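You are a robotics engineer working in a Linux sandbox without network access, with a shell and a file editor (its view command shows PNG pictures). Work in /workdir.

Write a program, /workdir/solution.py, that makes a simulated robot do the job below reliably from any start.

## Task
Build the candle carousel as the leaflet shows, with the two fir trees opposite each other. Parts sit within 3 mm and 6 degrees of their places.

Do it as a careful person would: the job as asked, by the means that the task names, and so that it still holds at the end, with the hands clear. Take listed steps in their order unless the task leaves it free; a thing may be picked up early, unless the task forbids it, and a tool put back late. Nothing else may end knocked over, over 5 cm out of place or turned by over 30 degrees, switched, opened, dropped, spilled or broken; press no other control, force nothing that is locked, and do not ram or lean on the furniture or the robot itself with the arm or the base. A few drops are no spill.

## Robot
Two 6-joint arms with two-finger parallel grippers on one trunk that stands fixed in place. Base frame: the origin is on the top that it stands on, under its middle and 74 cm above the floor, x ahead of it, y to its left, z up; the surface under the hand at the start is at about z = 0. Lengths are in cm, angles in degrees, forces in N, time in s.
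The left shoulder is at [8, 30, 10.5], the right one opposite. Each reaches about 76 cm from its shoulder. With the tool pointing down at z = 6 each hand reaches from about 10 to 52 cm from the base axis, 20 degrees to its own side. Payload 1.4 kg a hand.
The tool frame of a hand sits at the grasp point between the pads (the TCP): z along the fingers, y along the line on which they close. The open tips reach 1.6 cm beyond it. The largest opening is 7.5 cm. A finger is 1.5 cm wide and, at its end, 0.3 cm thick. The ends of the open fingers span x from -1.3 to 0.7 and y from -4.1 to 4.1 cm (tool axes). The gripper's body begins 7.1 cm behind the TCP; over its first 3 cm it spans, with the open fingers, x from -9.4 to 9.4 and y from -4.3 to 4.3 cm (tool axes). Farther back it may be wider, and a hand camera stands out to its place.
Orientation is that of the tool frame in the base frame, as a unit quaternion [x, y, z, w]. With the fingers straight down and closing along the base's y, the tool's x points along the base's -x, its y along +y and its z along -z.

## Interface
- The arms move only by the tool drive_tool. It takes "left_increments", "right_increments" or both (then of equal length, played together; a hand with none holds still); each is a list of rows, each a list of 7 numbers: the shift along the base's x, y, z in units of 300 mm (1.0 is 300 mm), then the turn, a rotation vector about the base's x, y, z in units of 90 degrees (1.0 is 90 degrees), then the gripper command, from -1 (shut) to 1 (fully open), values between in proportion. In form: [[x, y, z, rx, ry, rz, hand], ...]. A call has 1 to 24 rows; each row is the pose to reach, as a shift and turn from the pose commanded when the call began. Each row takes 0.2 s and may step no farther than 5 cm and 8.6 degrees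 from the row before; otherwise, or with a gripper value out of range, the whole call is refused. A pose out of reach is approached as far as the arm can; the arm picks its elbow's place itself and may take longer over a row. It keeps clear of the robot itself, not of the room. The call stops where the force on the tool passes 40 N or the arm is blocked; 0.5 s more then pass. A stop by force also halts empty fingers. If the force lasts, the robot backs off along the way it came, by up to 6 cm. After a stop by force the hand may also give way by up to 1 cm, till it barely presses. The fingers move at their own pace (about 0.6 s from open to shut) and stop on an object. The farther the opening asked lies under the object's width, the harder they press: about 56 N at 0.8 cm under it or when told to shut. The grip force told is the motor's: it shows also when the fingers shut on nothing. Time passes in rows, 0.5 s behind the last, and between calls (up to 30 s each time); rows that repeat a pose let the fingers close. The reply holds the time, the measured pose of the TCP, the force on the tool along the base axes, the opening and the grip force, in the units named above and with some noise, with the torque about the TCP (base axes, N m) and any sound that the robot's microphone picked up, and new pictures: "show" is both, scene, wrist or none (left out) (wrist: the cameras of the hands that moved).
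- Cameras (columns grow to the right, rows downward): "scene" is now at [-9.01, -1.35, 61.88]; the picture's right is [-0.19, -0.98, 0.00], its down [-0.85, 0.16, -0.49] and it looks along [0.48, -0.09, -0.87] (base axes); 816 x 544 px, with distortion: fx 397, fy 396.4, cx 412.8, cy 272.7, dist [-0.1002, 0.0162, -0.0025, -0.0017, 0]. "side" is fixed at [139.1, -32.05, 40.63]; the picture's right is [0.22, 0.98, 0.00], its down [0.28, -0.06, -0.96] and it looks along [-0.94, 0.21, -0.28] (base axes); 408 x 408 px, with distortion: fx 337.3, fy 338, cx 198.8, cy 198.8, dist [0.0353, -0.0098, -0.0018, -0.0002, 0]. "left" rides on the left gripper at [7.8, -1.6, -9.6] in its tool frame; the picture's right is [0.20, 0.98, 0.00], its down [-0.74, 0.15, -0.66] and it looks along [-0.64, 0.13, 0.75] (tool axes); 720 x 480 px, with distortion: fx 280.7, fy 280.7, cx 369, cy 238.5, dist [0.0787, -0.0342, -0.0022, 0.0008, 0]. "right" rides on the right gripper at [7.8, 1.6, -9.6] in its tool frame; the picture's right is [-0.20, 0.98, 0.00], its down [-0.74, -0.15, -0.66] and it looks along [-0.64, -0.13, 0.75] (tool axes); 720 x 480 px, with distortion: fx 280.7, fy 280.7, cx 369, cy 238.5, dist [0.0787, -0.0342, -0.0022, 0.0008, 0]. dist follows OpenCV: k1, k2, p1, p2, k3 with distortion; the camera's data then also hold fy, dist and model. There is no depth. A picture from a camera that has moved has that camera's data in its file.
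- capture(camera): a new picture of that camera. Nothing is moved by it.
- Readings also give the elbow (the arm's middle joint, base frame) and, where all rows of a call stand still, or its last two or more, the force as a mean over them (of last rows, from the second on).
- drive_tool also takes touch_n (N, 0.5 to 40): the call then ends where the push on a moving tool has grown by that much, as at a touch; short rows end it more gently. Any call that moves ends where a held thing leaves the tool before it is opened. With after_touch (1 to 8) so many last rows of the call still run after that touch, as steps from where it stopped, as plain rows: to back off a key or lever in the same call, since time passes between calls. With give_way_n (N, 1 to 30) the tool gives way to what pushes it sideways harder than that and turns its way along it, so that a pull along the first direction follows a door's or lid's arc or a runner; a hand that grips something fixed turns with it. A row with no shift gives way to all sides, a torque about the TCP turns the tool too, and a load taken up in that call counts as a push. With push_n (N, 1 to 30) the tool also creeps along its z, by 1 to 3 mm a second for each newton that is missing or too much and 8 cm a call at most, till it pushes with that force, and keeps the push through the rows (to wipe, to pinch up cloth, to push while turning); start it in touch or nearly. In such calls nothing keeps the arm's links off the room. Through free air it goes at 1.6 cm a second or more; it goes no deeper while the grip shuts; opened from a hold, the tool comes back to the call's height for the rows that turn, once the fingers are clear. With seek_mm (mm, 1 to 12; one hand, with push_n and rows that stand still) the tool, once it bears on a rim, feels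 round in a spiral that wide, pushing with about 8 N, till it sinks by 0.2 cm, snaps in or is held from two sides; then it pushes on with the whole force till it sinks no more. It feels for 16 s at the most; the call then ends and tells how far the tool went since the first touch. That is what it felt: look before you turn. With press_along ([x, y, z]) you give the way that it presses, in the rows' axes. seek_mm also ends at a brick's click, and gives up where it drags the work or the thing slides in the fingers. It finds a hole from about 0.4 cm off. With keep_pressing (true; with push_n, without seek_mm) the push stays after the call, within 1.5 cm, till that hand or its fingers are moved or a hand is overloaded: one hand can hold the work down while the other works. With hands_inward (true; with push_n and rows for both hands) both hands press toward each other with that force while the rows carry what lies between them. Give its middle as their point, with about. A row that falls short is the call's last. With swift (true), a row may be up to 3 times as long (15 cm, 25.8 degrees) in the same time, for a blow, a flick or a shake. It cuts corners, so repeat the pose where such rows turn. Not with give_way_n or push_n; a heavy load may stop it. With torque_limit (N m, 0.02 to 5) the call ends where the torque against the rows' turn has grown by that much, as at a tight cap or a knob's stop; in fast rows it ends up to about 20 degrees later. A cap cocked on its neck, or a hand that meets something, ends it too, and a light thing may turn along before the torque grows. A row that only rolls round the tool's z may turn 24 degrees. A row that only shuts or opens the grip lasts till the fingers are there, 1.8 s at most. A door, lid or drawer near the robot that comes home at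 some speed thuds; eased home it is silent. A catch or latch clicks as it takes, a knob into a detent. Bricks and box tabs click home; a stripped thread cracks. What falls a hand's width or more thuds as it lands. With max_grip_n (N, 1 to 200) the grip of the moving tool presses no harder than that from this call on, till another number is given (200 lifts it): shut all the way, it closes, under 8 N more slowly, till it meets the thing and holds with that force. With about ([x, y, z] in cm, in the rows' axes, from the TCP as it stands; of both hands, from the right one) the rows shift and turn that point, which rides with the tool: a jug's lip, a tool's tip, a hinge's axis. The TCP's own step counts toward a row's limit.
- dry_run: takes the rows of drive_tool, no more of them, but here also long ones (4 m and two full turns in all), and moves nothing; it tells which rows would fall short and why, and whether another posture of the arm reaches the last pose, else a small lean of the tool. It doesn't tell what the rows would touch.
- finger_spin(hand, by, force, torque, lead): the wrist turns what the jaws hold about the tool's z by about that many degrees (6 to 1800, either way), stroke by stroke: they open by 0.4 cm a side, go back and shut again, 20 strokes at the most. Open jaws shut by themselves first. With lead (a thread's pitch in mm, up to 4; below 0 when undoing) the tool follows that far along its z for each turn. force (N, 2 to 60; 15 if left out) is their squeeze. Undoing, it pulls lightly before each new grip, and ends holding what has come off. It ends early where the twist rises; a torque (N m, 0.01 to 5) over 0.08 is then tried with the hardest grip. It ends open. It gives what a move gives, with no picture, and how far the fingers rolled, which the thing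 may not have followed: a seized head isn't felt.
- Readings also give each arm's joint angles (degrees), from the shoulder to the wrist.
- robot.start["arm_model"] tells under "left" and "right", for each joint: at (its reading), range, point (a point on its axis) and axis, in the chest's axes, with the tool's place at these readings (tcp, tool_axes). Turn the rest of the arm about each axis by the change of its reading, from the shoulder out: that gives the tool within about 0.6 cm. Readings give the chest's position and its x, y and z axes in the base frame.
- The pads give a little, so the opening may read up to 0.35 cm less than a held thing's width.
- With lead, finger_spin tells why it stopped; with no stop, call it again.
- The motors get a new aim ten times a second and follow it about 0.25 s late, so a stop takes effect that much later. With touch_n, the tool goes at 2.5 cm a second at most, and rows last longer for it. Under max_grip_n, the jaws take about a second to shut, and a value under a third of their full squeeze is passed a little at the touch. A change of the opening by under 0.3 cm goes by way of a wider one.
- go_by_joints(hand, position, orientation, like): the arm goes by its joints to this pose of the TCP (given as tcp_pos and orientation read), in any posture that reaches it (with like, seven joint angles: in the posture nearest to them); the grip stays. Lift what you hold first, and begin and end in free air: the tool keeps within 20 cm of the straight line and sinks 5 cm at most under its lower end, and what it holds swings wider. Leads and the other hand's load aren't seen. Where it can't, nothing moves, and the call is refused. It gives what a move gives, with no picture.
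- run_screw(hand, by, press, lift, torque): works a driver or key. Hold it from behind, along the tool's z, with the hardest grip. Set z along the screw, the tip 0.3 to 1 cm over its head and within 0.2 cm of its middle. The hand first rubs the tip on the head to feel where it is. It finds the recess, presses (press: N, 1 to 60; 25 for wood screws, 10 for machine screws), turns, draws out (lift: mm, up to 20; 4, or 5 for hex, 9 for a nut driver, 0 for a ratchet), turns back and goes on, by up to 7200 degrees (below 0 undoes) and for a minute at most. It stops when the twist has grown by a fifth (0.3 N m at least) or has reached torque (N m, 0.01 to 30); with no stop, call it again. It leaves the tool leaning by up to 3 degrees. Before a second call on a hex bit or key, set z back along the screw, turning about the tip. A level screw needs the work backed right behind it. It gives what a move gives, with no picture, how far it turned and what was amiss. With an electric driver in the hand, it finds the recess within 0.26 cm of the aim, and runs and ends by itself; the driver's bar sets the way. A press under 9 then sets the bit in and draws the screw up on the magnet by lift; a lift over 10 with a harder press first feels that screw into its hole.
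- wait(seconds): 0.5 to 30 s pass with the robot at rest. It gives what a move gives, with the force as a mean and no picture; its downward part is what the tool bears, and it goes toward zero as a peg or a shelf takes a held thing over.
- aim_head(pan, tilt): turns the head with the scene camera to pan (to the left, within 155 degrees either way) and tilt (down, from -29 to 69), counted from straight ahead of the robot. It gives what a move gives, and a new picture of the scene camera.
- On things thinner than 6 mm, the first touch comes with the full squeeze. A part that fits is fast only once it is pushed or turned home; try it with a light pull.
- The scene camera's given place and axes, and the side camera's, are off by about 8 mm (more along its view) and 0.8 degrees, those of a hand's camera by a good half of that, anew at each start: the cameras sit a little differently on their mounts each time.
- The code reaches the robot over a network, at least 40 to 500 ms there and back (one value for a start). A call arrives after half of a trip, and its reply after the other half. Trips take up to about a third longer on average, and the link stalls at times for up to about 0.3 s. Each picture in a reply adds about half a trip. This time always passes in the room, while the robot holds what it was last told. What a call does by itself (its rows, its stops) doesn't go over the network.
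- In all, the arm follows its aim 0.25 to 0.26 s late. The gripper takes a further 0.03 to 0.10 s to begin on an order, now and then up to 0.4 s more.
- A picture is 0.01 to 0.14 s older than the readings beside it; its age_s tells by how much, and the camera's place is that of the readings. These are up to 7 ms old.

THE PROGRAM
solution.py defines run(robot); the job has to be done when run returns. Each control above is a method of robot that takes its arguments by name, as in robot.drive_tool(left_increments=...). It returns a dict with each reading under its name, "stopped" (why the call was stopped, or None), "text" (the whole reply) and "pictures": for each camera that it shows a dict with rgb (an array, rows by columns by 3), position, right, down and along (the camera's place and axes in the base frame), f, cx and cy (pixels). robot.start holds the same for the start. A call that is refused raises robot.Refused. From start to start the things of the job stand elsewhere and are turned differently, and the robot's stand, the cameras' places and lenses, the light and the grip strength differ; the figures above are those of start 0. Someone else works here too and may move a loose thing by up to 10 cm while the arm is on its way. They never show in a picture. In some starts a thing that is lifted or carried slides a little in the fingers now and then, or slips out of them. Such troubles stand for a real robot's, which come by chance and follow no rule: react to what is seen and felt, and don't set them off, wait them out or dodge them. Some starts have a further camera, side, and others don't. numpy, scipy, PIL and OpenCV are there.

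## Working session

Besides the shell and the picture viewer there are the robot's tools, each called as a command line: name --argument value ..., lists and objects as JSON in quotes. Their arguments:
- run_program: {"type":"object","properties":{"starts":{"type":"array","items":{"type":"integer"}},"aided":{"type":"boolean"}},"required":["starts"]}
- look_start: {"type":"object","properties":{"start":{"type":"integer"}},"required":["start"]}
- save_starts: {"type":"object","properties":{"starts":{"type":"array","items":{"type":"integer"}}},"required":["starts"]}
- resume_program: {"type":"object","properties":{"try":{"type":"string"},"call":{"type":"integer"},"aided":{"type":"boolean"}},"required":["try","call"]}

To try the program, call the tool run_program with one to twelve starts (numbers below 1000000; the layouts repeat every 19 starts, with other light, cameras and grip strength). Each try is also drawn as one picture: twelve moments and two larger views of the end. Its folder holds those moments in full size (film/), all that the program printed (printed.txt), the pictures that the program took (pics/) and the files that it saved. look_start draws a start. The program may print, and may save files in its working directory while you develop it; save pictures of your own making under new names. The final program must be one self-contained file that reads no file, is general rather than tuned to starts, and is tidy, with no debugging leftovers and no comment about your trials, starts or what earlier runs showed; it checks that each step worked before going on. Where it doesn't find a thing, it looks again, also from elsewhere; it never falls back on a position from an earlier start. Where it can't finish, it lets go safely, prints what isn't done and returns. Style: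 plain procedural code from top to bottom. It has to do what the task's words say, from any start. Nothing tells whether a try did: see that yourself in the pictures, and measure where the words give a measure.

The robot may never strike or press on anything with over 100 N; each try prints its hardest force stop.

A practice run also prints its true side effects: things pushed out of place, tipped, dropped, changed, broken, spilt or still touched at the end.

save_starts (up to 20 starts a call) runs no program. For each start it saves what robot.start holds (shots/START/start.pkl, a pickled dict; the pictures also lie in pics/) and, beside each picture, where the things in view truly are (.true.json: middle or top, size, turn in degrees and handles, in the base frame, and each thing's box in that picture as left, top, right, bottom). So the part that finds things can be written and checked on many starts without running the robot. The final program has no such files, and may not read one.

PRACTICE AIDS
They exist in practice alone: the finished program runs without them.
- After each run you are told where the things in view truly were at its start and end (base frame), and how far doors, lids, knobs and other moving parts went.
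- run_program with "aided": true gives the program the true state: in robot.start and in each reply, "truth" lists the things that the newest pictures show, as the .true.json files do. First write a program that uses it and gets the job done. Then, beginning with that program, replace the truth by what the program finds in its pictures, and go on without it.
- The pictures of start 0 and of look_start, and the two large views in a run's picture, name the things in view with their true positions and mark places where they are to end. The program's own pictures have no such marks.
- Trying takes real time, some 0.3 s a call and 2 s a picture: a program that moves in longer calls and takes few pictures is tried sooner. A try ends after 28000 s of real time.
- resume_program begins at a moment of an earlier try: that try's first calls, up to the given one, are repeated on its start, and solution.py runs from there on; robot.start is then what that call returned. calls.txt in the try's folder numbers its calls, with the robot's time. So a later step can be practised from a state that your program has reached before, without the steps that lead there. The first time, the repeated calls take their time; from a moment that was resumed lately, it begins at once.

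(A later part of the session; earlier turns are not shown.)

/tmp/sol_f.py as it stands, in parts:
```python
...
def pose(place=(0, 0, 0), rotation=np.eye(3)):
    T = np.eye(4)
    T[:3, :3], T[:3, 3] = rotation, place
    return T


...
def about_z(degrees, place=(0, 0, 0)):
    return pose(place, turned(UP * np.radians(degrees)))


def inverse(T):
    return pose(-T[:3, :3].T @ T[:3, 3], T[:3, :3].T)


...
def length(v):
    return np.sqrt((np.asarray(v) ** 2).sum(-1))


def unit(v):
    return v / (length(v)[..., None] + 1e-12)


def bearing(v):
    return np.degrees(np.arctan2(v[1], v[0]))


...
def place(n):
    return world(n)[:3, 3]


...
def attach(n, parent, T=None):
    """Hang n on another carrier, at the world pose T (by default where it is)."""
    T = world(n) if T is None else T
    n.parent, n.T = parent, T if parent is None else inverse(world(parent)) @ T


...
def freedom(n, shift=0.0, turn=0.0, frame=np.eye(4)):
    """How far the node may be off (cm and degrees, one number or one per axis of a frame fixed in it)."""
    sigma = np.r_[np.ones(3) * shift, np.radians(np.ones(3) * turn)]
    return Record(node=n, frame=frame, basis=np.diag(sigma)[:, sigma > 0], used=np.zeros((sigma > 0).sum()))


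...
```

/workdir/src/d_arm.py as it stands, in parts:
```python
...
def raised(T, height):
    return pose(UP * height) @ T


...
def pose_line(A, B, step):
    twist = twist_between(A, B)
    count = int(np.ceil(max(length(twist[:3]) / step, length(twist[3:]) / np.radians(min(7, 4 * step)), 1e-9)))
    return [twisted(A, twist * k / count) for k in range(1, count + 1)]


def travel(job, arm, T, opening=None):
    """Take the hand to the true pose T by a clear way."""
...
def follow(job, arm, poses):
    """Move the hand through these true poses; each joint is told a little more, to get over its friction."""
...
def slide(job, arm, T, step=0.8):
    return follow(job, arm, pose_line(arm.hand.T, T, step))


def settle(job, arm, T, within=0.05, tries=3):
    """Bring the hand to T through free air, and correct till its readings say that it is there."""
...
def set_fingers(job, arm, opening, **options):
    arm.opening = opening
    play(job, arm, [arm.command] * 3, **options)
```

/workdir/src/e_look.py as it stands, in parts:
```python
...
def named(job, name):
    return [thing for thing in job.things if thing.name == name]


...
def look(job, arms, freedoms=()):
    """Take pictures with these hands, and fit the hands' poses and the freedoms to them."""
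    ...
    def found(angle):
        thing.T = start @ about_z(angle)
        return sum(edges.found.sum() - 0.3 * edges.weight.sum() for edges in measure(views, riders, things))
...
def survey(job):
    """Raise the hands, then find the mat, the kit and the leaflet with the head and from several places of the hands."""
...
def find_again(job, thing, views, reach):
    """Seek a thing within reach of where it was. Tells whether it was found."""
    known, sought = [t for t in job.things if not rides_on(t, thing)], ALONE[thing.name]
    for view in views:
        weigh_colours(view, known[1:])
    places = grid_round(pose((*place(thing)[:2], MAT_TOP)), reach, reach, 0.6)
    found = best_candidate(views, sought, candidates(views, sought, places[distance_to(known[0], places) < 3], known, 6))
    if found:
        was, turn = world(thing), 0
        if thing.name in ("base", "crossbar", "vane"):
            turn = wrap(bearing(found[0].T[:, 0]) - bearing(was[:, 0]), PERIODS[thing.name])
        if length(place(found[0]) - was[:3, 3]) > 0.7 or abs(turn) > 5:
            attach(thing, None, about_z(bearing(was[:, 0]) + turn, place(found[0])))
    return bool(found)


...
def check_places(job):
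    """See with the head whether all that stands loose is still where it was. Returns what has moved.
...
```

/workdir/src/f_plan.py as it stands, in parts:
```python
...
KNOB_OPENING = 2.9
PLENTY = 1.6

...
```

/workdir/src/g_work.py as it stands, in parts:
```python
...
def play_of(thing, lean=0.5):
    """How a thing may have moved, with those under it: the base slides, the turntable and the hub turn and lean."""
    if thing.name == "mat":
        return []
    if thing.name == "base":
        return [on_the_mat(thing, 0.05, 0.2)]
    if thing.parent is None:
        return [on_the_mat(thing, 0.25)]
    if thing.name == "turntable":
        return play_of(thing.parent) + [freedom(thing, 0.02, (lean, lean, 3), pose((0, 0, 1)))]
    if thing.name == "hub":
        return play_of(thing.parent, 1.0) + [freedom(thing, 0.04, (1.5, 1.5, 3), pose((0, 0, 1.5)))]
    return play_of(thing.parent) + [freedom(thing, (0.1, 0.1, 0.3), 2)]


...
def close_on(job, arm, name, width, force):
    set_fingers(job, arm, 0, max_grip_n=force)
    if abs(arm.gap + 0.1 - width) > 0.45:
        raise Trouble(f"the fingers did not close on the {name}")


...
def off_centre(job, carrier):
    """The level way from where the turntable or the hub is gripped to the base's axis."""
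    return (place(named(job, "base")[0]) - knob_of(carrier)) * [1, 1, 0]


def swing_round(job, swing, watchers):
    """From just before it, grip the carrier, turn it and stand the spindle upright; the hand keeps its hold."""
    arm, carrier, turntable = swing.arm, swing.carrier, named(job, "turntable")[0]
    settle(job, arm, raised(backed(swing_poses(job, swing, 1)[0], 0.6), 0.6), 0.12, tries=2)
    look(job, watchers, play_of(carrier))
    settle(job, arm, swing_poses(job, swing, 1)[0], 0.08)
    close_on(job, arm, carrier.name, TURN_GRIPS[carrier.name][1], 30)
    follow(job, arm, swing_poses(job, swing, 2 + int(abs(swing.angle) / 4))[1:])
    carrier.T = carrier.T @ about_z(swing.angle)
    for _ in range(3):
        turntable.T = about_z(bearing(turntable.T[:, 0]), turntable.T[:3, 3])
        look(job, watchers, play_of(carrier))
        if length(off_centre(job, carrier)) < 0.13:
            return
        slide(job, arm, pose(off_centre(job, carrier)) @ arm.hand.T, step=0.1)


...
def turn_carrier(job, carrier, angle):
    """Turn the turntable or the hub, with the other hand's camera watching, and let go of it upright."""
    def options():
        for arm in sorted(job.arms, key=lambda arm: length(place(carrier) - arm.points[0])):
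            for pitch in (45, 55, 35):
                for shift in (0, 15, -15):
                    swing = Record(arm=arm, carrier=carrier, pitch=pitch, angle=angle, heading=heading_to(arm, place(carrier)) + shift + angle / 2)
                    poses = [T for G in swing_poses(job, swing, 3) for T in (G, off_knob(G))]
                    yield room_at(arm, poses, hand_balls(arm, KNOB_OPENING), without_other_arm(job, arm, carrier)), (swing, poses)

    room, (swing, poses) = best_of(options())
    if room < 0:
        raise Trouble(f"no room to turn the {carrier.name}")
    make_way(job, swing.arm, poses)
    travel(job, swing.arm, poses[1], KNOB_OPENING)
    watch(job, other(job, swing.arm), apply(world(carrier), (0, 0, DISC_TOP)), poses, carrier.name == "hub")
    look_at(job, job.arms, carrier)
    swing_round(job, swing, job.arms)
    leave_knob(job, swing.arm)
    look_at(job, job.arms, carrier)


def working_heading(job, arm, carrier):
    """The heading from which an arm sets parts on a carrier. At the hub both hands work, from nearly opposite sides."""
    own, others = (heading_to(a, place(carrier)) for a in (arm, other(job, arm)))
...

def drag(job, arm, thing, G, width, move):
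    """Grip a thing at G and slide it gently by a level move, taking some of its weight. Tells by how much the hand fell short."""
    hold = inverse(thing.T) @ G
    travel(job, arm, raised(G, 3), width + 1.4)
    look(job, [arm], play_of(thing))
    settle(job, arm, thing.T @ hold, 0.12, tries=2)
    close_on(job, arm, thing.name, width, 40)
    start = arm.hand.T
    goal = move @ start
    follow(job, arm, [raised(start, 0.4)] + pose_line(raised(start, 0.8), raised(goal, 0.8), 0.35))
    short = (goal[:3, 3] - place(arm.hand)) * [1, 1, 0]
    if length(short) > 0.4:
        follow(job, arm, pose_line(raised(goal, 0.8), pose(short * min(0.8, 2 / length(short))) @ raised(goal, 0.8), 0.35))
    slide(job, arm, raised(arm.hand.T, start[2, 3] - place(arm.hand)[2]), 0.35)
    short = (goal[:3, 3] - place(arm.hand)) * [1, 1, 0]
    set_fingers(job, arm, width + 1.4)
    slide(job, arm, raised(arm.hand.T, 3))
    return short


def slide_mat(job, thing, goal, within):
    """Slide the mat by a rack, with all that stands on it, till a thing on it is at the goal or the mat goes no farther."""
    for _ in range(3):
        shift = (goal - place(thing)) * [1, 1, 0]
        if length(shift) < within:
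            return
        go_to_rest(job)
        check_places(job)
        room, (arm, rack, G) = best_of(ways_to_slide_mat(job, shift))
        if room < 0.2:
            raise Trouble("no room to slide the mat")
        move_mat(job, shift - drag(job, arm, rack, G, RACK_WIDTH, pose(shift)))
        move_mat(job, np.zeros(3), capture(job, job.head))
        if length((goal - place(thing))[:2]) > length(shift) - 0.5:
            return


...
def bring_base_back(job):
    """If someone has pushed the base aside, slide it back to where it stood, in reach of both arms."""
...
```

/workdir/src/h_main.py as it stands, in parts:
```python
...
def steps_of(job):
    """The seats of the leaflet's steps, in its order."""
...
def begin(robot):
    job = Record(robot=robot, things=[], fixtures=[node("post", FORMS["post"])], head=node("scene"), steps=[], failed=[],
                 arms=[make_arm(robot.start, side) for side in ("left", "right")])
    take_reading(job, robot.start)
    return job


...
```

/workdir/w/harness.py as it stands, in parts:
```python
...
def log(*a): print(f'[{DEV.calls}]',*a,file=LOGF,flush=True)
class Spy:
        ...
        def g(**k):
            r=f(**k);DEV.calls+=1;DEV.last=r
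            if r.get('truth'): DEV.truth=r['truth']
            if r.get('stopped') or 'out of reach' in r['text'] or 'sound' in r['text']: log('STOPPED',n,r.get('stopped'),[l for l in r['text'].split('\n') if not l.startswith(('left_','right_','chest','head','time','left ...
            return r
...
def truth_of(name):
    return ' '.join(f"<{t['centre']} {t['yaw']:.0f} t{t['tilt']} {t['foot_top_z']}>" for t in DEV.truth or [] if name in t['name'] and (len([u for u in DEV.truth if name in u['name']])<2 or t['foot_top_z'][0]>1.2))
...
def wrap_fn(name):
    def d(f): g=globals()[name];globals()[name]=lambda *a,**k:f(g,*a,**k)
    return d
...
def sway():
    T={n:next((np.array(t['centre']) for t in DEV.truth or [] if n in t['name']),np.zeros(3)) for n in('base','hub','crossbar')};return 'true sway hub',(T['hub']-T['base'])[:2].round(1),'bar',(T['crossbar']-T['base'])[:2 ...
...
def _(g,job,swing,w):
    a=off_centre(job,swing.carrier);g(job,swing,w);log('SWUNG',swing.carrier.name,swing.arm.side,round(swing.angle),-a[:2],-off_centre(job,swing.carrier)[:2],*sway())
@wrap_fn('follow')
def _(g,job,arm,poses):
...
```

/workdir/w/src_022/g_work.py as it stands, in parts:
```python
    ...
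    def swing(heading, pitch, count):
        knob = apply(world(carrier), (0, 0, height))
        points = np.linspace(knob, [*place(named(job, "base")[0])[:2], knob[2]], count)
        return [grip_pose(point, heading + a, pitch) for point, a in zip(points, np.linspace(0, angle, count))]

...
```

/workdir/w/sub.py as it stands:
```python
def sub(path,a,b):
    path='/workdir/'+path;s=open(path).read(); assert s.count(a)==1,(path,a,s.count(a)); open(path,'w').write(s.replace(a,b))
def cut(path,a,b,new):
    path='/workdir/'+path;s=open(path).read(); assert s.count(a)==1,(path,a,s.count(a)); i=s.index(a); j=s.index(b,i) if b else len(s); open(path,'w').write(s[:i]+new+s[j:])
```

```bash
cd /workdir; grep -v '] look\|^\[[0-9]*\]  \|check\|CHECKP' runs/024_start14/log.txt | sed 's/np.float64//g' | cut -c1-200
```

```text
[300] PLAN vane [ 52.1 -23. ] right pitch 44 turn 0 at 1.6 put 0 room 0.67 seat [34.8 -6.3]
[308] shut right 1.07 43.5
[310] lifted b0.24 z1.97 a2.1
[317] shut left 1.47 26.7
[324] SWUNG hub left -39 [ 0.01 -0.21] [ 0.13 -0.02] true sway hub [-0.1  0. ] bar [0. 0.]
[338] follow feel_in [ 0.02 -0.04 -0.08 -0.2  -0.23 -0.29] [-4.8, -2.4, -5.7]
[339] press b0.07 z0.56 a0.4 > -0.09  > b0.04 z0.05 a0.5 [2.0, 1.1, 1.2]
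[340] press b0.04 z0.05 a0.5 > -0.5  > b0.10 z-0.06 a1.0 [1.3, -0.4, 4.6]
[347] SITS vane b0.04 z0.04 a4.2  t 652.4 real 184
[349] PLAN vane [ 56.7 -28.3] right pitch 44 turn 0 at 1.6 put 0 room 0.62 seat [35.6 -5.2]
[359] shut right 1.09 42.2
[361] lifted b0.37 z2.00 a2.1
[367] shut left 1.48 26.9
[373] SWUNG hub left -59 [-0.3  -0.39] [-0.   -0.12] true sway hub [0.  0.1] bar [0. 0.]
[393] follow feel_in [ 0.16  0.    0.08 -0.02 -0.3  -0.05] [-2.8, -1.2, -2.0]
[394] press b0.18 z0.72 a0.3 > 0.07  > b0.14 z0.23 a0.4 [2.3, 0.5, 2.3]
[395] press b0.14 z0.23 a0.4 > -0.42  > b0.13 z0.07 a0.8 [1.3, 0.6, 2.3]
[402] SITS vane b0.03 z0.07 a4.1  t 750.2 real 406
[404] PLAN vane [58.5 -8.2] right pitch 48 turn 0 at 1.6 put 0 room 0.71 seat [35.7 -5. ]
[415] shut right 1.07 35.9
[417] lifted b0.15 z2.05 a2.0
[426] shut left 1.46 27.1
[432] SWUNG hub left -62 [ 0.02 -0.15] [-0.03 -0.13] true sway hub [-0.1  0.1] bar [0. 0.]
[448] follow feel_in [ 0.09  0.02  0.14  0.02 -0.5  -0.05] [-3.9, -0.2, -2.2]
[449] press b0.11 z0.79 a0.5 > 0.14  > b0.09 z0.42 a0.4 [2.1, 0.9, 1.8]
[450] press b0.09 z0.42 a0.4 > -0.23  > b0.10 z0.14 a0.6 [1.8, 1.8, 2.3]
[451] press b0.10 z0.14 a0.6 > -0.23 w > b0.10 z0.14 a0.7 [1.1, -1.0, 0.5]
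[458] SITS vane b0.15 z0.10 a3.0  t 853.0 real 661
[460] PLAN vane [ 63.1 -13.5] right pitch 48 turn 0 at 1.6 put 0 room 0.71 seat [35.7 -4.6]
[471] shut right 1.08 42.9
[473] lifted b0.38 z1.99 a1.2
[480] shut left 1.48 27.0
[487] SWUNG hub left -64 [-0.03  0.24] [ 0.25 -0.11] true sway hub [-0.4  0.3] bar [-0.2  0.2]
[501] follow feel_in [ 0.01 -0.07 -0.09 -0.35 -0.48 -0.41] [-2.6, -2.2, -2.4]
[502] press b0.10 z0.54 a0.7 > -0.11  > b0.10 z0.02 a0.5 [2.8, 2.9, 1.9]
[503] press b0.10 z0.02 a0.5 > -0.5  > b0.06 z-0.04 a1.0 [0.0, -0.2, 2.9]
[510] SITS vane b0.09 z0.11 a2.6 <[32.2, -9.9, 21.6] -107 t2 [20.1, 23.1]> t 953.6 real 911
[512] SLIDE vane [ 68.45 -18.91   0.7 ] [ 69.88 -17.28   0.7 ] <[34.6, -3.8, 2.8] 131 t0 [0.7, 4.8]>
[515] DRAG rack right [ 52.15 -23.04   0.7 ] <[34.6, -3.8, 2.8] 131 t0 [0.7, 4.8]>
[520] shut right 4.06 36.6
[521] follow drag [-1.29 -1.5  -0.8  -0.93  3.48 -1.37] [-11.5, -6.7, -0.9]
[522] follow drag [-2.23 -2.54 -0.78 -2.87  5.82 -1.99] [-11.3, -7.5, -0.7]
[525] DRAGGED short [ 1.23  1.4  -0.  ] <[34.6, -3.8, 2.8] 131 t0 [0.7, 4.8]>
[526] SLID [ 68.5  -18.93   0.7 ] [36.24 -1.8   0.7 ] 131.1 [33.98 -3.74  0.7 ] <[34.6, -3.8, 2.8] 131 t0 [0.7, 4.8]> <[34.4, -3.6, 21.1] -47 t3 [18.4, 23.7]>
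[526] SLIDE vane [ 68.5  -18.93   0.7 ] [ 69.17 -17.99   0.7 ] <[34.6, -3.8, 2.8] 131 t0 [0.7, 4.8]>
[528] DRAG rack right [ 52.15 -23.04   0.7 ] <[34.6, -3.8, 2.8] 131 t0 [0.7, 4.8]>
[532] shut right 4.07 35.8
[533] follow drag [-0.61 -0.83 -0.7  -0.32  1.76 -0.5 ] [-4.7, -4.4, -3.4]
[534] follow drag [-1.07 -1.44 -0.76 -0.92  2.86 -1.1 ] [-8.8, -7.1, -2.2]
[537] DRAGGED short [ 0.61  0.78 -0.  ] <[34.6, -3.8, 2.8] 131 t0 [0.7, 4.8]>
[538] SLID [ 68.5  -18.93   0.7 ] [36.24 -1.8   0.7 ] 131.1 [33.98 -3.74  0.7 ] <[34.6, -3.8, 2.8] 131 t0 [0.7, 4.8]> <[34.4, -3.6, 21.1] -46 t3 [18.4, 23.7]>
[538] SLIDE vane [ 68.5  -18.93   0.7 ] [ 68.46 -18.69   0.7 ] <[34.6, -3.8, 2.8] 131 t0 [0.7, 4.8]>
[538] SLID [ 68.5  -18.93   0.7 ] [36.24 -1.8   0.7 ] 131.1 [33.98 -3.74  0.7 ] <[34.6, -3.8, 2.8] 131 t0 [0.7, 4.8]> <[34.4, -3.6, 21.1] -46 t3 [18.4, 23.7]>
[538] SLIDE vane [ 68.5  -18.93   0.7 ] [ 67.76 -19.4    0.7 ] <[34.6, -3.8, 2.8] 131 t0 [0.7, 4.8]>
[540] DRAG rack right [ 52.14 -23.06   0.7 ] <[34.6, -3.8, 2.8] 131 t0 [0.7, 4.8]>
[544] shut right 4.08 38.3
[545] follow drag [ 0.72  0.42 -0.69  0.2  -0.95  0.35] [10.5, 5.3, -3.2]
[546] follow drag [ 1.26  0.72 -0.69  0.28 -2.04  0.51] [13.2, 6.1, -5.7]
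[549] DRAGGED short [-0.7  -0.38  0.  ] <[34.6, -3.8, 2.8] 131 t0 [0.7, 4.8]>
[550] SLID [ 68.48 -18.95   0.7 ] [36.23 -1.8   0.7 ] 131.1 [33.97 -3.74  0.7 ] <[34.6, -3.8, 2.8] 131 t0 [0.7, 4.8]> <[34.4, -3.6, 21.1] -46 t3 [18.4, 23.7]>
[550] PLAN vane [ 68.5 -18.9] right pitch 48 turn 0 at 1.6 put 0 room -0.34 seat [35.2 -4.9]
[550] TROUBLE no room to carry the vane
[550] SLIDE vane [ 68.48 -18.95   0.7 ] [ 69.88 -17.28   0.7 ] <[34.6, -3.8, 2.8] 131 t0 [0.7, 4.8]>
[552] DRAG rack right [ 52.11 -23.08   0.7 ] <[34.6, -3.8, 2.8] 131 t0 [0.7, 4.8]>
[556] shut right 4.1 37.7
[557] follow drag [-1.27 -1.52 -0.79 -1.24  3.45 -1.36] [-14.1, -7.7, -3.2]
[558] follow drag [-2.19 -2.58 -0.78 -2.85  5.62 -2.  ] [-9.5, -8.5, -0.9]
[561] DRAGGED short [ 1.22  1.4  -0.  ] <[34.6, -3.8, 2.8] 131 t0 [0.7, 4.8]>
[562] SLID [ 68.49 -18.94   0.7 ] [36.24 -1.8   0.7 ] 131.1 [33.98 -3.74  0.7 ] <[34.6, -3.8, 2.8] 131 t0 [0.7, 4.8]> <[34.4, -3.6, 21.1] -46 t3 [18.4, 23.7]>
[562] SLIDE vane [ 68.49 -18.94   0.7 ] [ 69.17 -17.99   0.7 ] <[34.6, -3.8, 2.8] 131 t0 [0.7, 4.8]>
[564] DRAG rack right [ 52.12 -23.07   0.7 ] <[34.6, -3.8, 2.8] 131 t0 [0.7, 4.8]>
[568] shut right 4.09 37.8
[569] follow drag [-0.62 -0.86 -0.83 -0.64  1.85 -0.65] [-7.7, -6.7, -2.7]
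[570] follow drag [-1.07 -1.45 -0.83 -1.09  2.76 -1.16] [-7.3, -8.0, -1.8]
[573] DRAGGED short [0.6  0.77 0.  ] <[34.6, -3.8, 2.8] 131 t0 [0.7, 4.8]>
[574] SLID [ 68.5  -18.92   0.7 ] [36.24 -1.79  0.7 ] 131.1 [33.98 -3.73  0.7 ] <[34.6, -3.8, 2.8] 131 t0 [0.7, 4.8]> <[34.4, -3.6, 21.1] -46 t3 [18.4, 23.7]>
[574] SLIDE vane [ 68.5  -18.92   0.7 ] [ 68.46 -18.69   0.7 ] <[34.6, -3.8, 2.8] 131 t0 [0.7, 4.8]>
[574] SLID [ 68.5  -18.92   0.7 ] [36.24 -1.79  0.7 ] 131.1 [33.98 -3.73  0.7 ] <[34.6, -3.8, 2.8] 131 t0 [0.7, 4.8]> <[34.4, -3.6, 21.1] -46 t3 [18.4, 23.7]>
[574] SLIDE vane [ 68.5  -18.92   0.7 ] [ 67.76 -19.4    0.7 ] <[34.6, -3.8, 2.8] 131 t0 [0.7, 4.8]>
[576] DRAG rack right [ 52.11 -23.05   0.7 ] <[34.6, -3.8, 2.8] 131 t0 [0.7, 4.8]>
[580] shut right 4.09 37.4
[581] follow drag [ 0.73  0.41 -0.71  0.18 -1.    0.3 ] [10.2, 3.9, -2.9]
[582] follow drag [ 1.28  0.69 -0.72  0.25 -2.2   0.35] [13.7, 6.1, -4.6]
[585] DRAGGED short [-0.71 -0.37  0.  ] <[34.6, -3.8, 2.8] 131 t0 [0.7, 4.8]>
[586] SLID [ 68.48 -18.94   0.7 ] [36.23 -1.8   0.7 ] 131.0 [33.97 -3.74  0.7 ] <[34.6, -3.8, 2.8] 131 t0 [0.7, 4.8]> <[34.4, -3.6, 21.1] -46 t3 [18.4, 23.7]>
[586] PLAN vane [ 68.5 -18.9] right pitch 50 turn 0 at 1.6 put 0 room -0.32 seat [35.2 -4.9]
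[586] TROUBLE no room to carry the vane
[586] SLIDE vane [ 68.48 -18.94   0.7 ] [ 69.88 -17.28   0.7 ] <[34.6, -3.8, 2.8] 131 t0 [0.7, 4.8]>
[588] DRAG rack right [ 52.11 -23.06   0.7 ] <[34.6, -3.8, 2.8] 131 t0 [0.7, 4.8]>
[592] shut right 4.05 37.4
[593] follow drag [-1.25 -1.37 -0.74 -0.96  3.37 -1.09] [1.5, -3.1, -1.1]
[594] follow drag [-2.17 -2.31 -0.75 -2.74  5.95 -1.89] [-17.3, -10.6, -1.1]
[597] DRAGGED short [ 1.22  1.28 -0.  ] <[34.6, -3.8, 2.8] 131 t0 [0.7, 4.8]>
[598] SLID [ 68.49 -18.93   0.7 ] [36.23 -1.79  0.7 ] 131.1 [33.97 -3.73  0.7 ] <[34.6, -3.8, 2.8] 131 t0 [0.7, 4.8]> <[34.4, -3.6, 21.1] -45 t3 [18.4, 23.7]>
[598] SLIDE vane [ 68.49 -18.93   0.7 ] [ 69.17 -17.99   0.7 ] <[34.6, -3.8, 2.8] 131 t0 [0.7, 4.8]>
[600] DRAG rack right [ 52.13 -23.05   0.7 ] <[34.6, -3.8, 2.8] 131 t0 [0.7, 4.8]>
[605] shut right 4.08 36.4
[606] follow drag [-0.62 -0.83 -0.81 -0.4   2.01 -0.71] [-4.6, -5.7, -3.4]
[607] follow drag [-1.06 -1.41 -0.84 -0.88  2.95 -1.13] [-7.6, -7.3, -1.9]
[610] DRAGGED short [0.61 0.75 0.  ] <[34.6, -3.8, 2.8] 131 t0 [0.7, 4.8]>
[611] SLID [ 68.49 -18.92   0.7 ] [36.24 -1.78  0.7 ] 131.1 [33.98 -3.72  0.7 ] <[34.6, -3.8, 2.8] 131 t0 [0.7, 4.8]> <[34.4, -3.6, 21.1] -45 t3 [18.4, 23.7]>
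[611] SLIDE vane [ 68.49 -18.92   0.7 ] [ 68.46 -18.69   0.7 ] <[34.6, -3.8, 2.8] 131 t0 [0.7, 4.8]>
[611] SLID [ 68.49 -18.92   0.7 ] [36.24 -1.78  0.7 ] 131.1 [33.98 -3.72  0.7 ] <[34.6, -3.8, 2.8] 131 t0 [0.7, 4.8]> <[34.4, -3.6, 21.1] -45 t3 [18.4, 23.7]>
[611] SLIDE vane [ 68.49 -18.92   0.7 ] [ 67.76 -19.4    0.7 ] <[34.6, -3.8, 2.8] 131 t0 [0.7, 4.8]>
[613] DRAG rack right [ 52.12 -23.06   0.7 ] <[34.6, -3.8, 2.8] 131 t0 [0.7, 4.8]>
[617] shut right 4.08 37.5
[618] follow drag [ 0.74  0.4  -0.7   0.16 -0.87  0.15] [10.2, 4.7, -3.1]
[619] follow drag [ 1.29  0.71 -0.69  0.34 -2.    0.34] [15.7, 6.9, -4.1]
[622] DRAGGED short [-0.74 -0.4   0.  ] <[34.6, -3.8, 2.8] 131 t0 [0.7, 4.8]>
[623] SLID [ 68.48 -18.93   0.7 ] [36.23 -1.78  0.7 ] 131.0 [33.97 -3.72  0.7 ] <[34.6, -3.8, 2.8] 131 t0 [0.7, 4.8]> <[34.4, -3.6, 21.1] -45 t3 [18.4, 23.7]>
[623] PLAN vane [ 68.5 -18.9] right pitch 44 turn 0 at 1.6 put 0 room -0.38 seat [35.2 -4.9]
[623] TROUBLE no room to carry the vane
[623] SLIDE vane [ 68.48 -18.93   0.7 ] [ 69.88 -17.28   0.7 ] <[34.6, -3.8, 2.8] 131 t0 [0.7, 4.8]>
[625] DRAG rack right [ 52.11 -23.06   0.7 ] <[34.6, -3.8, 2.8] 131 t0 [0.7, 4.8]>
[629] shut right 4.08 38.5
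[630] follow drag [-1.29 -1.44 -0.76 -0.77  3.35 -1.32] [-8.7, -7.7, -1.9]
[631] follow drag [-2.23 -2.43 -0.74 -2.58  5.58 -2.03] [-9.7, -8.3, -0.8]
[634] DRAGGED short [ 1.23  1.33 -0.  ] <[34.6, -3.8, 2.8] 131 t0 [0.7, 4.8]>
[635] SLID [ 68.5 -18.9   0.7] [36.24 -1.77  0.7 ] 131.1 [33.98 -3.7   0.7 ] <[34.6, -3.8, 2.8] 131 t0 [0.7, 4.8]> <[34.4, -3.6, 21.1] -45 t3 [18.4, 23.7]>
[635] SLIDE vane [ 68.5 -18.9   0.7] [ 69.17 -17.99   0.7 ] <[34.6, -3.8, 2.8] 131 t0 [0.7, 4.8]>
[637] DRAG rack right [ 52.11 -23.03   0.7 ] <[34.6, -3.8, 2.8] 131 t0 [0.7, 4.8]>
[641] shut right 4.09 37.1
[642] follow drag [-0.64 -0.83 -0.78 -0.17  1.91 -0.73] [-11.9, -6.7, -3.9]
[643] follow drag [-1.09 -1.4  -0.71 -0.92  2.96 -1.02] [-7.1, -8.1, -2.9]
[646] DRAGGED short [ 0.6   0.76 -0.  ] <[34.6, -3.8, 2.8] 131 t0 [0.7, 4.8]>
[647] SLID [ 68.5  -18.89   0.7 ] [36.24 -1.76  0.7 ] 131.1 [33.98 -3.7   0.7 ] <[34.6, -3.8, 2.8] 131 t0 [0.7, 4.8]> <[34.4, -3.6, 21.1] -45 t3 [18.4, 23.7]>
[647] SLIDE vane [ 68.5  -18.89   0.7 ] [ 68.46 -18.69   0.7 ] <[34.6, -3.8, 2.8] 131 t0 [0.7, 4.8]>
[647] SLID [ 68.5  -18.89   0.7 ] [36.24 -1.76  0.7 ] 131.1 [33.98 -3.7   0.7 ] <[34.6, -3.8, 2.8] 131 t0 [0.7, 4.8]> <[34.4, -3.6, 21.1] -45 t3 [18.4, 23.7]>
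[647] SLIDE vane [ 68.5  -18.89   0.7 ] [ 67.76 -19.4    0.7 ] <[34.6, -3.8, 2.8] 131 t0 [0.7, 4.8]>
[649] DRAG rack right [ 52.11 -23.01   0.7 ] <[34.6, -3.8, 2.8] 131 t0 [0.7, 4.8]>
[653] shut right 4.08 37.7
[654] follow drag [ 0.73  0.45 -0.68  0.18 -1.    0.3 ] [10.3, 4.2, -2.5]
[655] follow drag [ 1.27  0.76 -0.7   0.46 -2.28  0.44] [14.0, 5.5, -4.2]
[658] DRAGGED short [-0.73 -0.37  0.  ] <[34.6, -3.8, 2.8] 131 t0 [0.7, 4.8]>
[659] SLID [ 68.48 -18.92   0.7 ] [36.23 -1.77  0.7 ] 131.0 [33.97 -3.71  0.7 ] <[34.6, -3.8, 2.8] 131 t0 [0.7, 4.8]> <[34.4, -3.6, 21.1] -44 t3 [18.4, 23.7]>
[659] PLAN vane [ 68.5 -18.9] right pitch 48 turn 0 at 1.6 put 0 room -0.34 seat [35.2 -4.9]
[659] TROUBLE no room to carry the vane
[659] SLIDE vane [ 68.48 -18.92   0.7 ] [ 69.88 -17.28   0.7 ] <[34.6, -3.8, 2.8] 131 t0 [0.7, 4.8]>
[661] DRAG rack right [ 52.1  -23.04   0.7 ] <[34.6, -3.8, 2.8] 131 t0 [0.7, 4.8]>
[665] shut right 4.09 36.8
[666] follow drag [-1.27 -1.48 -0.79 -0.85  3.16 -1.29] [-9.0, -6.6, -2.6]
[667] follow drag [-2.19 -2.48 -0.71 -2.88  5.5  -1.96] [-13.2, -9.5, -2.0]
[670] DRAGGED short [ 1.23  1.36 -0.  ] <[34.6, -3.8, 2.8] 131 t0 [0.7, 4.8]>
[671] SLID [ 68.49 -18.91   0.7 ] [36.23 -1.76  0.7 ] 131.1 [33.97 -3.7   0.7 ] <[34.6, -3.8, 2.8] 131 t0 [0.7, 4.8]> <[34.4, -3.6, 21.1] -44 t4 [18.4, 23.7]>
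[671] SLIDE vane [ 68.49 -18.91   0.7 ] [ 69.17 -17.99   0.7 ] <[34.6, -3.8, 2.8] 131 t0 [0.7, 4.8]>
[673] DRAG rack right [ 52.13 -23.03   0.7 ] <[34.6, -3.8, 2.8] 131 t0 [0.7, 4.8]>
[678] shut right 4.1 36.8
[679] follow drag [-0.65 -0.81 -0.76 -0.33  1.75 -0.54] [-7.2, -4.9, -2.2]
[680] follow drag [-1.14 -1.37 -0.74 -0.92  2.96 -1.06] [-9.1, -6.7, -1.5]
[683] DRAGGED short [ 0.64  0.77 -0.  ] <[34.6, -3.8, 2.8] 131 t0 [0.7, 4.8]>
[684] SLID [ 68.49 -18.89   0.7 ] [36.23 -1.76  0.7 ] 131.1 [33.98 -3.7   0.7 ] <[34.6, -3.8, 2.8] 131 t0 [0.7, 4.8]> <[34.4, -3.6, 21.1] -44 t4 [18.4, 23.7]>
[684] SLIDE vane [ 68.49 -18.89   0.7 ] [ 68.46 -18.69   0.7 ] <[34.6, -3.8, 2.8] 131 t0 [0.7, 4.8]>
[684] SLID [ 68.49 -18.89   0.7 ] [36.23 -1.76  0.7 ] 131.1 [33.98 -3.7   0.7 ] <[34.6, -3.8, 2.8] 131 t0 [0.7, 4.8]> <[34.4, -3.6, 21.1] -44 t4 [18.4, 23.7]>
[684] SLIDE vane [ 68.49 -18.89   0.7 ] [ 67.76 -19.4    0.7 ] <[34.6, -3.8, 2.8] 131 t0 [0.7, 4.8]>
[686] DRAG rack right [ 52.13 -23.02   0.7 ] <[34.6, -3.8, 2.8] 131 t0 [0.7, 4.8]>
[690] shut right 4.08 37.1
[691] follow drag [ 0.72  0.4  -0.64  0.28 -0.71  0.45] [9.6, 3.7, -2.9]
[692] follow drag [ 1.26  0.68 -0.68  0.49 -1.69  0.76] [11.4, 4.1, -3.4]
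[695] DRAGGED short [-0.71 -0.34  0.  ] <[34.6, -3.8, 2.8] 131 t0 [0.7, 4.8]>
[696] SLID [ 68.48 -18.91   0.7 ] [36.23 -1.76  0.7 ] 131.0 [33.97 -3.7   0.7 ] <[34.6, -3.8, 2.8] 131 t0 [0.7, 4.8]> <[34.4, -3.6, 21.1] -44 t4 [18.4, 23.7]>
[696] PLAN vane [ 68.5 -18.9] right pitch 50 turn 0 at 1.6 put 0 room -0.32 seat [35.2 -4.9]
[696] TROUBLE no room to carry the vane
[696] SLIDE vane [ 68.48 -18.91   0.7 ] [ 69.88 -17.28   0.7 ] <[34.6, -3.8, 2.8] 131 t0 [0.7, 4.8]>
[698] DRAG rack right [ 52.11 -23.03   0.7 ] <[34.6, -3.8, 2.8] 131 t0 [0.7, 4.8]>
[702] shut right 4.11 37.5
[703] follow drag [-1.27 -1.47 -0.82 -1.13  3.17 -1.24] [-7.9, -6.8, -2.3]
[704] follow drag [-2.16 -2.51 -0.81 -2.87  5.61 -1.88] [-14.7, -9.0, -1.3]
[707] DRAGGED short [ 1.21  1.37 -0.  ] <[34.6, -3.8, 2.8] 131 t0 [0.7, 4.8]>
[708] SLID [ 68.5  -18.89   0.7 ] [36.24 -1.75  0.7 ] 131.1 [33.98 -3.69  0.7 ] <[34.6, -3.8, 2.8] 131 t0 [0.7, 4.8]> <[34.4, -3.6, 21.1] -44 t4 [18.4, 23.7]>
[708] SLIDE vane [ 68.5  -18.89   0.7 ] [ 69.17 -17.99   0.7 ] <[34.6, -3.8, 2.8] 131 t0 [0.7, 4.8]>
[710] DRAG rack right [ 52.13 -23.01   0.7 ] <[34.6, -3.8, 2.8] 131 t0 [0.7, 4.8]>
[714] shut right 4.09 37.4
[715] follow drag [-0.63 -0.81 -0.77 -0.27  1.62 -0.45] [-11.8, -7.0, -3.3]
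[716] follow drag [-1.09 -1.38 -0.73 -1.01  3.   -1.05] [-14.6, -9.0, -2.5]
[719] DRAGGED short [ 0.61  0.75 -0.  ] <[34.6, -3.8, 2.8] 131 t0 [0.7, 4.8]>
[720] SLID [ 68.51 -18.88   0.7 ] [36.25 -1.75  0.7 ] 131.1 [33.99 -3.68  0.7 ] <[34.6, -3.8, 2.8] 131 t0 [0.7, 4.8]> <[34.4, -3.6, 21.1] -44 t4 [18.4, 23.7]>
[720] SLIDE vane [ 68.51 -18.88   0.7 ] [ 68.46 -18.69   0.7 ] <[34.6, -3.8, 2.8] 131 t0 [0.7, 4.8]>
[720] SLID [ 68.51 -18.88   0.7 ] [36.25 -1.75  0.7 ] 131.1 [33.99 -3.68  0.7 ] <[34.6, -3.8, 2.8] 131 t0 [0.7, 4.8]> <[34.4, -3.6, 21.1] -44 t4 [18.4, 23.7]>
[720] SLIDE vane [ 68.51 -18.88   0.7 ] [ 67.76 -19.4    0.7 ] <[34.6, -3.8, 2.8] 131 t0 [0.7, 4.8]>
[722] DRAG rack right [ 52.13 -23.02   0.7 ] <[34.6, -3.8, 2.8] 131 t0 [0.7, 4.8]>
[726] shut right 4.1 36.7
[727] follow drag [ 0.75  0.45 -0.65  0.23 -0.9   0.28] [13.3, 4.7, -1.8]
[728] follow drag [ 1.31  0.77 -0.71  0.7  -1.83  0.69] [11.7, 4.2, -3.3]
[731] DRAGGED short [-0.75 -0.4   0.  ] <[34.6, -3.8, 2.8] 131 t0 [0.7, 4.8]>
[732] SLID [ 68.5  -18.88   0.7 ] [36.24 -1.75  0.7 ] 131.1 [33.98 -3.68  0.7 ] <[34.6, -3.8, 2.8] 131 t0 [0.7, 4.8]> <[34.4, -3.6, 21.1] -44 t4 [18.4, 23.7]>
[732] PLAN vane [ 68.5 -18.9] right pitch 44 turn 0 at 1.6 put 0 room -0.38 seat [35.2 -4.9]
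[732] TROUBLE no room to carry the vane
[732] CRASH Trouble('no vane could be set in') [('run', 2232), ('run_', 2253), ('build', 2072), ('fill_a_seat', 2065)]
```

```bash
cd /workdir; export OMP_NUM_THREADS=1
cat > /tmp/e.py <<'E'
exec(open('/workdir/w/sub.py').read())
cut('src/g_work.py','def drag(','def slide_mat','''def drag(job, arm, thing, G, width, move):
    """Grip a thing at G and slide it by a level move, taking some of its weight. The soft arm trails, so each
    push is made as much longer as the last one fell short. Tells how far from its goal the hand ended."""
    hold = inverse(thing.T) @ G
    travel(job, arm, raised(G, 3), width + 1.4)
    look(job, [arm], play_of(thing))
    settle(job, arm, thing.T @ hold, 0.12, tries=2)
    close_on(job, arm, thing.name, width, 40)
    goal, trailing = move @ arm.hand.T, 0
    short = (goal[:3, 3] - place(arm.hand)) * [1, 1, 0]
    for _ in range(8):
        push, before = min(length(short) + trailing, LONGEST_PUSH), short
        lifted = raised(arm.hand.T, goal[2, 3] + 0.8 - place(arm.hand)[2])
        follow(job, arm, [lifted] + pose_line(lifted, pose(lifted[:3, 3] + push * unit(short), goal[:3, :3]), 0.4))
        slide(job, arm, raised(arm.hand.T, goal[2, 3] - place(arm.hand)[2]))
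        short = (goal[:3, 3] - place(arm.hand)) * [1, 1, 0]
        trailing = push - (before - short) @ unit(before)
        if length(short) < 0.5 or trailing > LONGEST_PUSH - 0.3:
            break
    set_fingers(job, arm, width + 1.4)
    slide(job, arm, raised(arm.hand.T, 3))
    return short


''')
sub('src/f_plan.py','PLENTY = 1.6','LONGEST_PUSH = 6.5\nPLENTY = 1.6')
sub('src/g_work.py','''    for _ in range(3):
        turntable.T = about_z(bearing(turntable.T[:, 0]), turntable.T[:3, 3])
        look(job, watchers, play_of(carrier))
        if length(off_centre(job, carrier)) < 0.13:
            return
        slide(job, arm, pose(off_centre(job, carrier)) @ arm.hand.T, step=0.1)
''','''    turntable.T = about_z(bearing(turntable.T[:, 0]), turntable.T[:3, 3])
''')
sub('src/g_work.py','''    swing_round(job, swing, job.arms)
''','''    swing_round(job, swing, job.arms)
    for _ in range(3 * (carrier.name == "hub")):
        look(job, job.arms, play_of(carrier))
        if length(off_centre(job, carrier)) < 0.1:
            break
        slide(job, swing.arm, pose(off_centre(job, carrier)) @ swing.arm.hand.T, step=0.1)
''')
sub('src/g_work.py','freedom(thing, 0.04, (1.5, 1.5, 3)','freedom(thing, 0.02, (1.5, 1.5, 3)')
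sub('src/e_look.py','''        if length(place(found[0]) - was[:3, 3]) > 0.7 or abs(turn) > 5:
            attach(thing, None, about_z(bearing(was[:, 0]) + turn, place(found[0])))
''','''        if length(place(found[0]) - was[:3, 3]) > 0.9 or abs(turn) > 8:
            attach(thing, None, about_z(bearing(was[:, 0]) + turn, place(found[0])))
''')
sub('w/harness.py',"""    a=off_centre(job,swing.carrier);g(job,swing,w);log('SWUNG',swing.carrier.name,swing.arm.side,round(swing.angle),-a[:2],-off_centre(job,swing.carrier)[:2],*sway())
""","""    a=off_centre(job,swing.carrier);b=sway();g(job,swing,w);log('SWUNG',swing.carrier.name,swing.arm.side,round(swing.angle),-a[:2],*b)
@wrap_fn('leave_knob')
def _(g,job,arm):
    log('LEAVE',-off_centre(job,named(job,'hub')[0])[:2],*sway());g(job,arm)
""")
E
python3 /tmp/e.py; cat > w/x11.py <<'E'
START=int(os.getcwd().split('start')[-1])
def run_(robot):
    job=begin(robot);survey(job);job.steps=steps_of(job);base=job.things[1];check_places(job)
    def rep(t): log('BASE',t,place(base)[:2],round(bearing(base.T[:,0])),'home',(job.things[0].T@job.base_home)[:2,3],truth_of('base'))
    rep('surveyed')
    if length(place(base)-(job.things[0].T@job.base_home)[:3,3])<2 and START%3==0:
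        rng=np.random.default_rng(START);keep=job.base_home
        job.base_home=inverse(job.things[0].T)@pose([(4,-5,0),(-3,-5,0),(-5,1,0),(5,3,0)][START//3%4])@job.things[0].T@keep@about_z(rng.uniform(-25,25))
        bring_base_back(job);rep('away');job.base_home=keep
    bring_base_back(job);rep('back')
E
./mk w/x11.py
```

```text
(no output)
```

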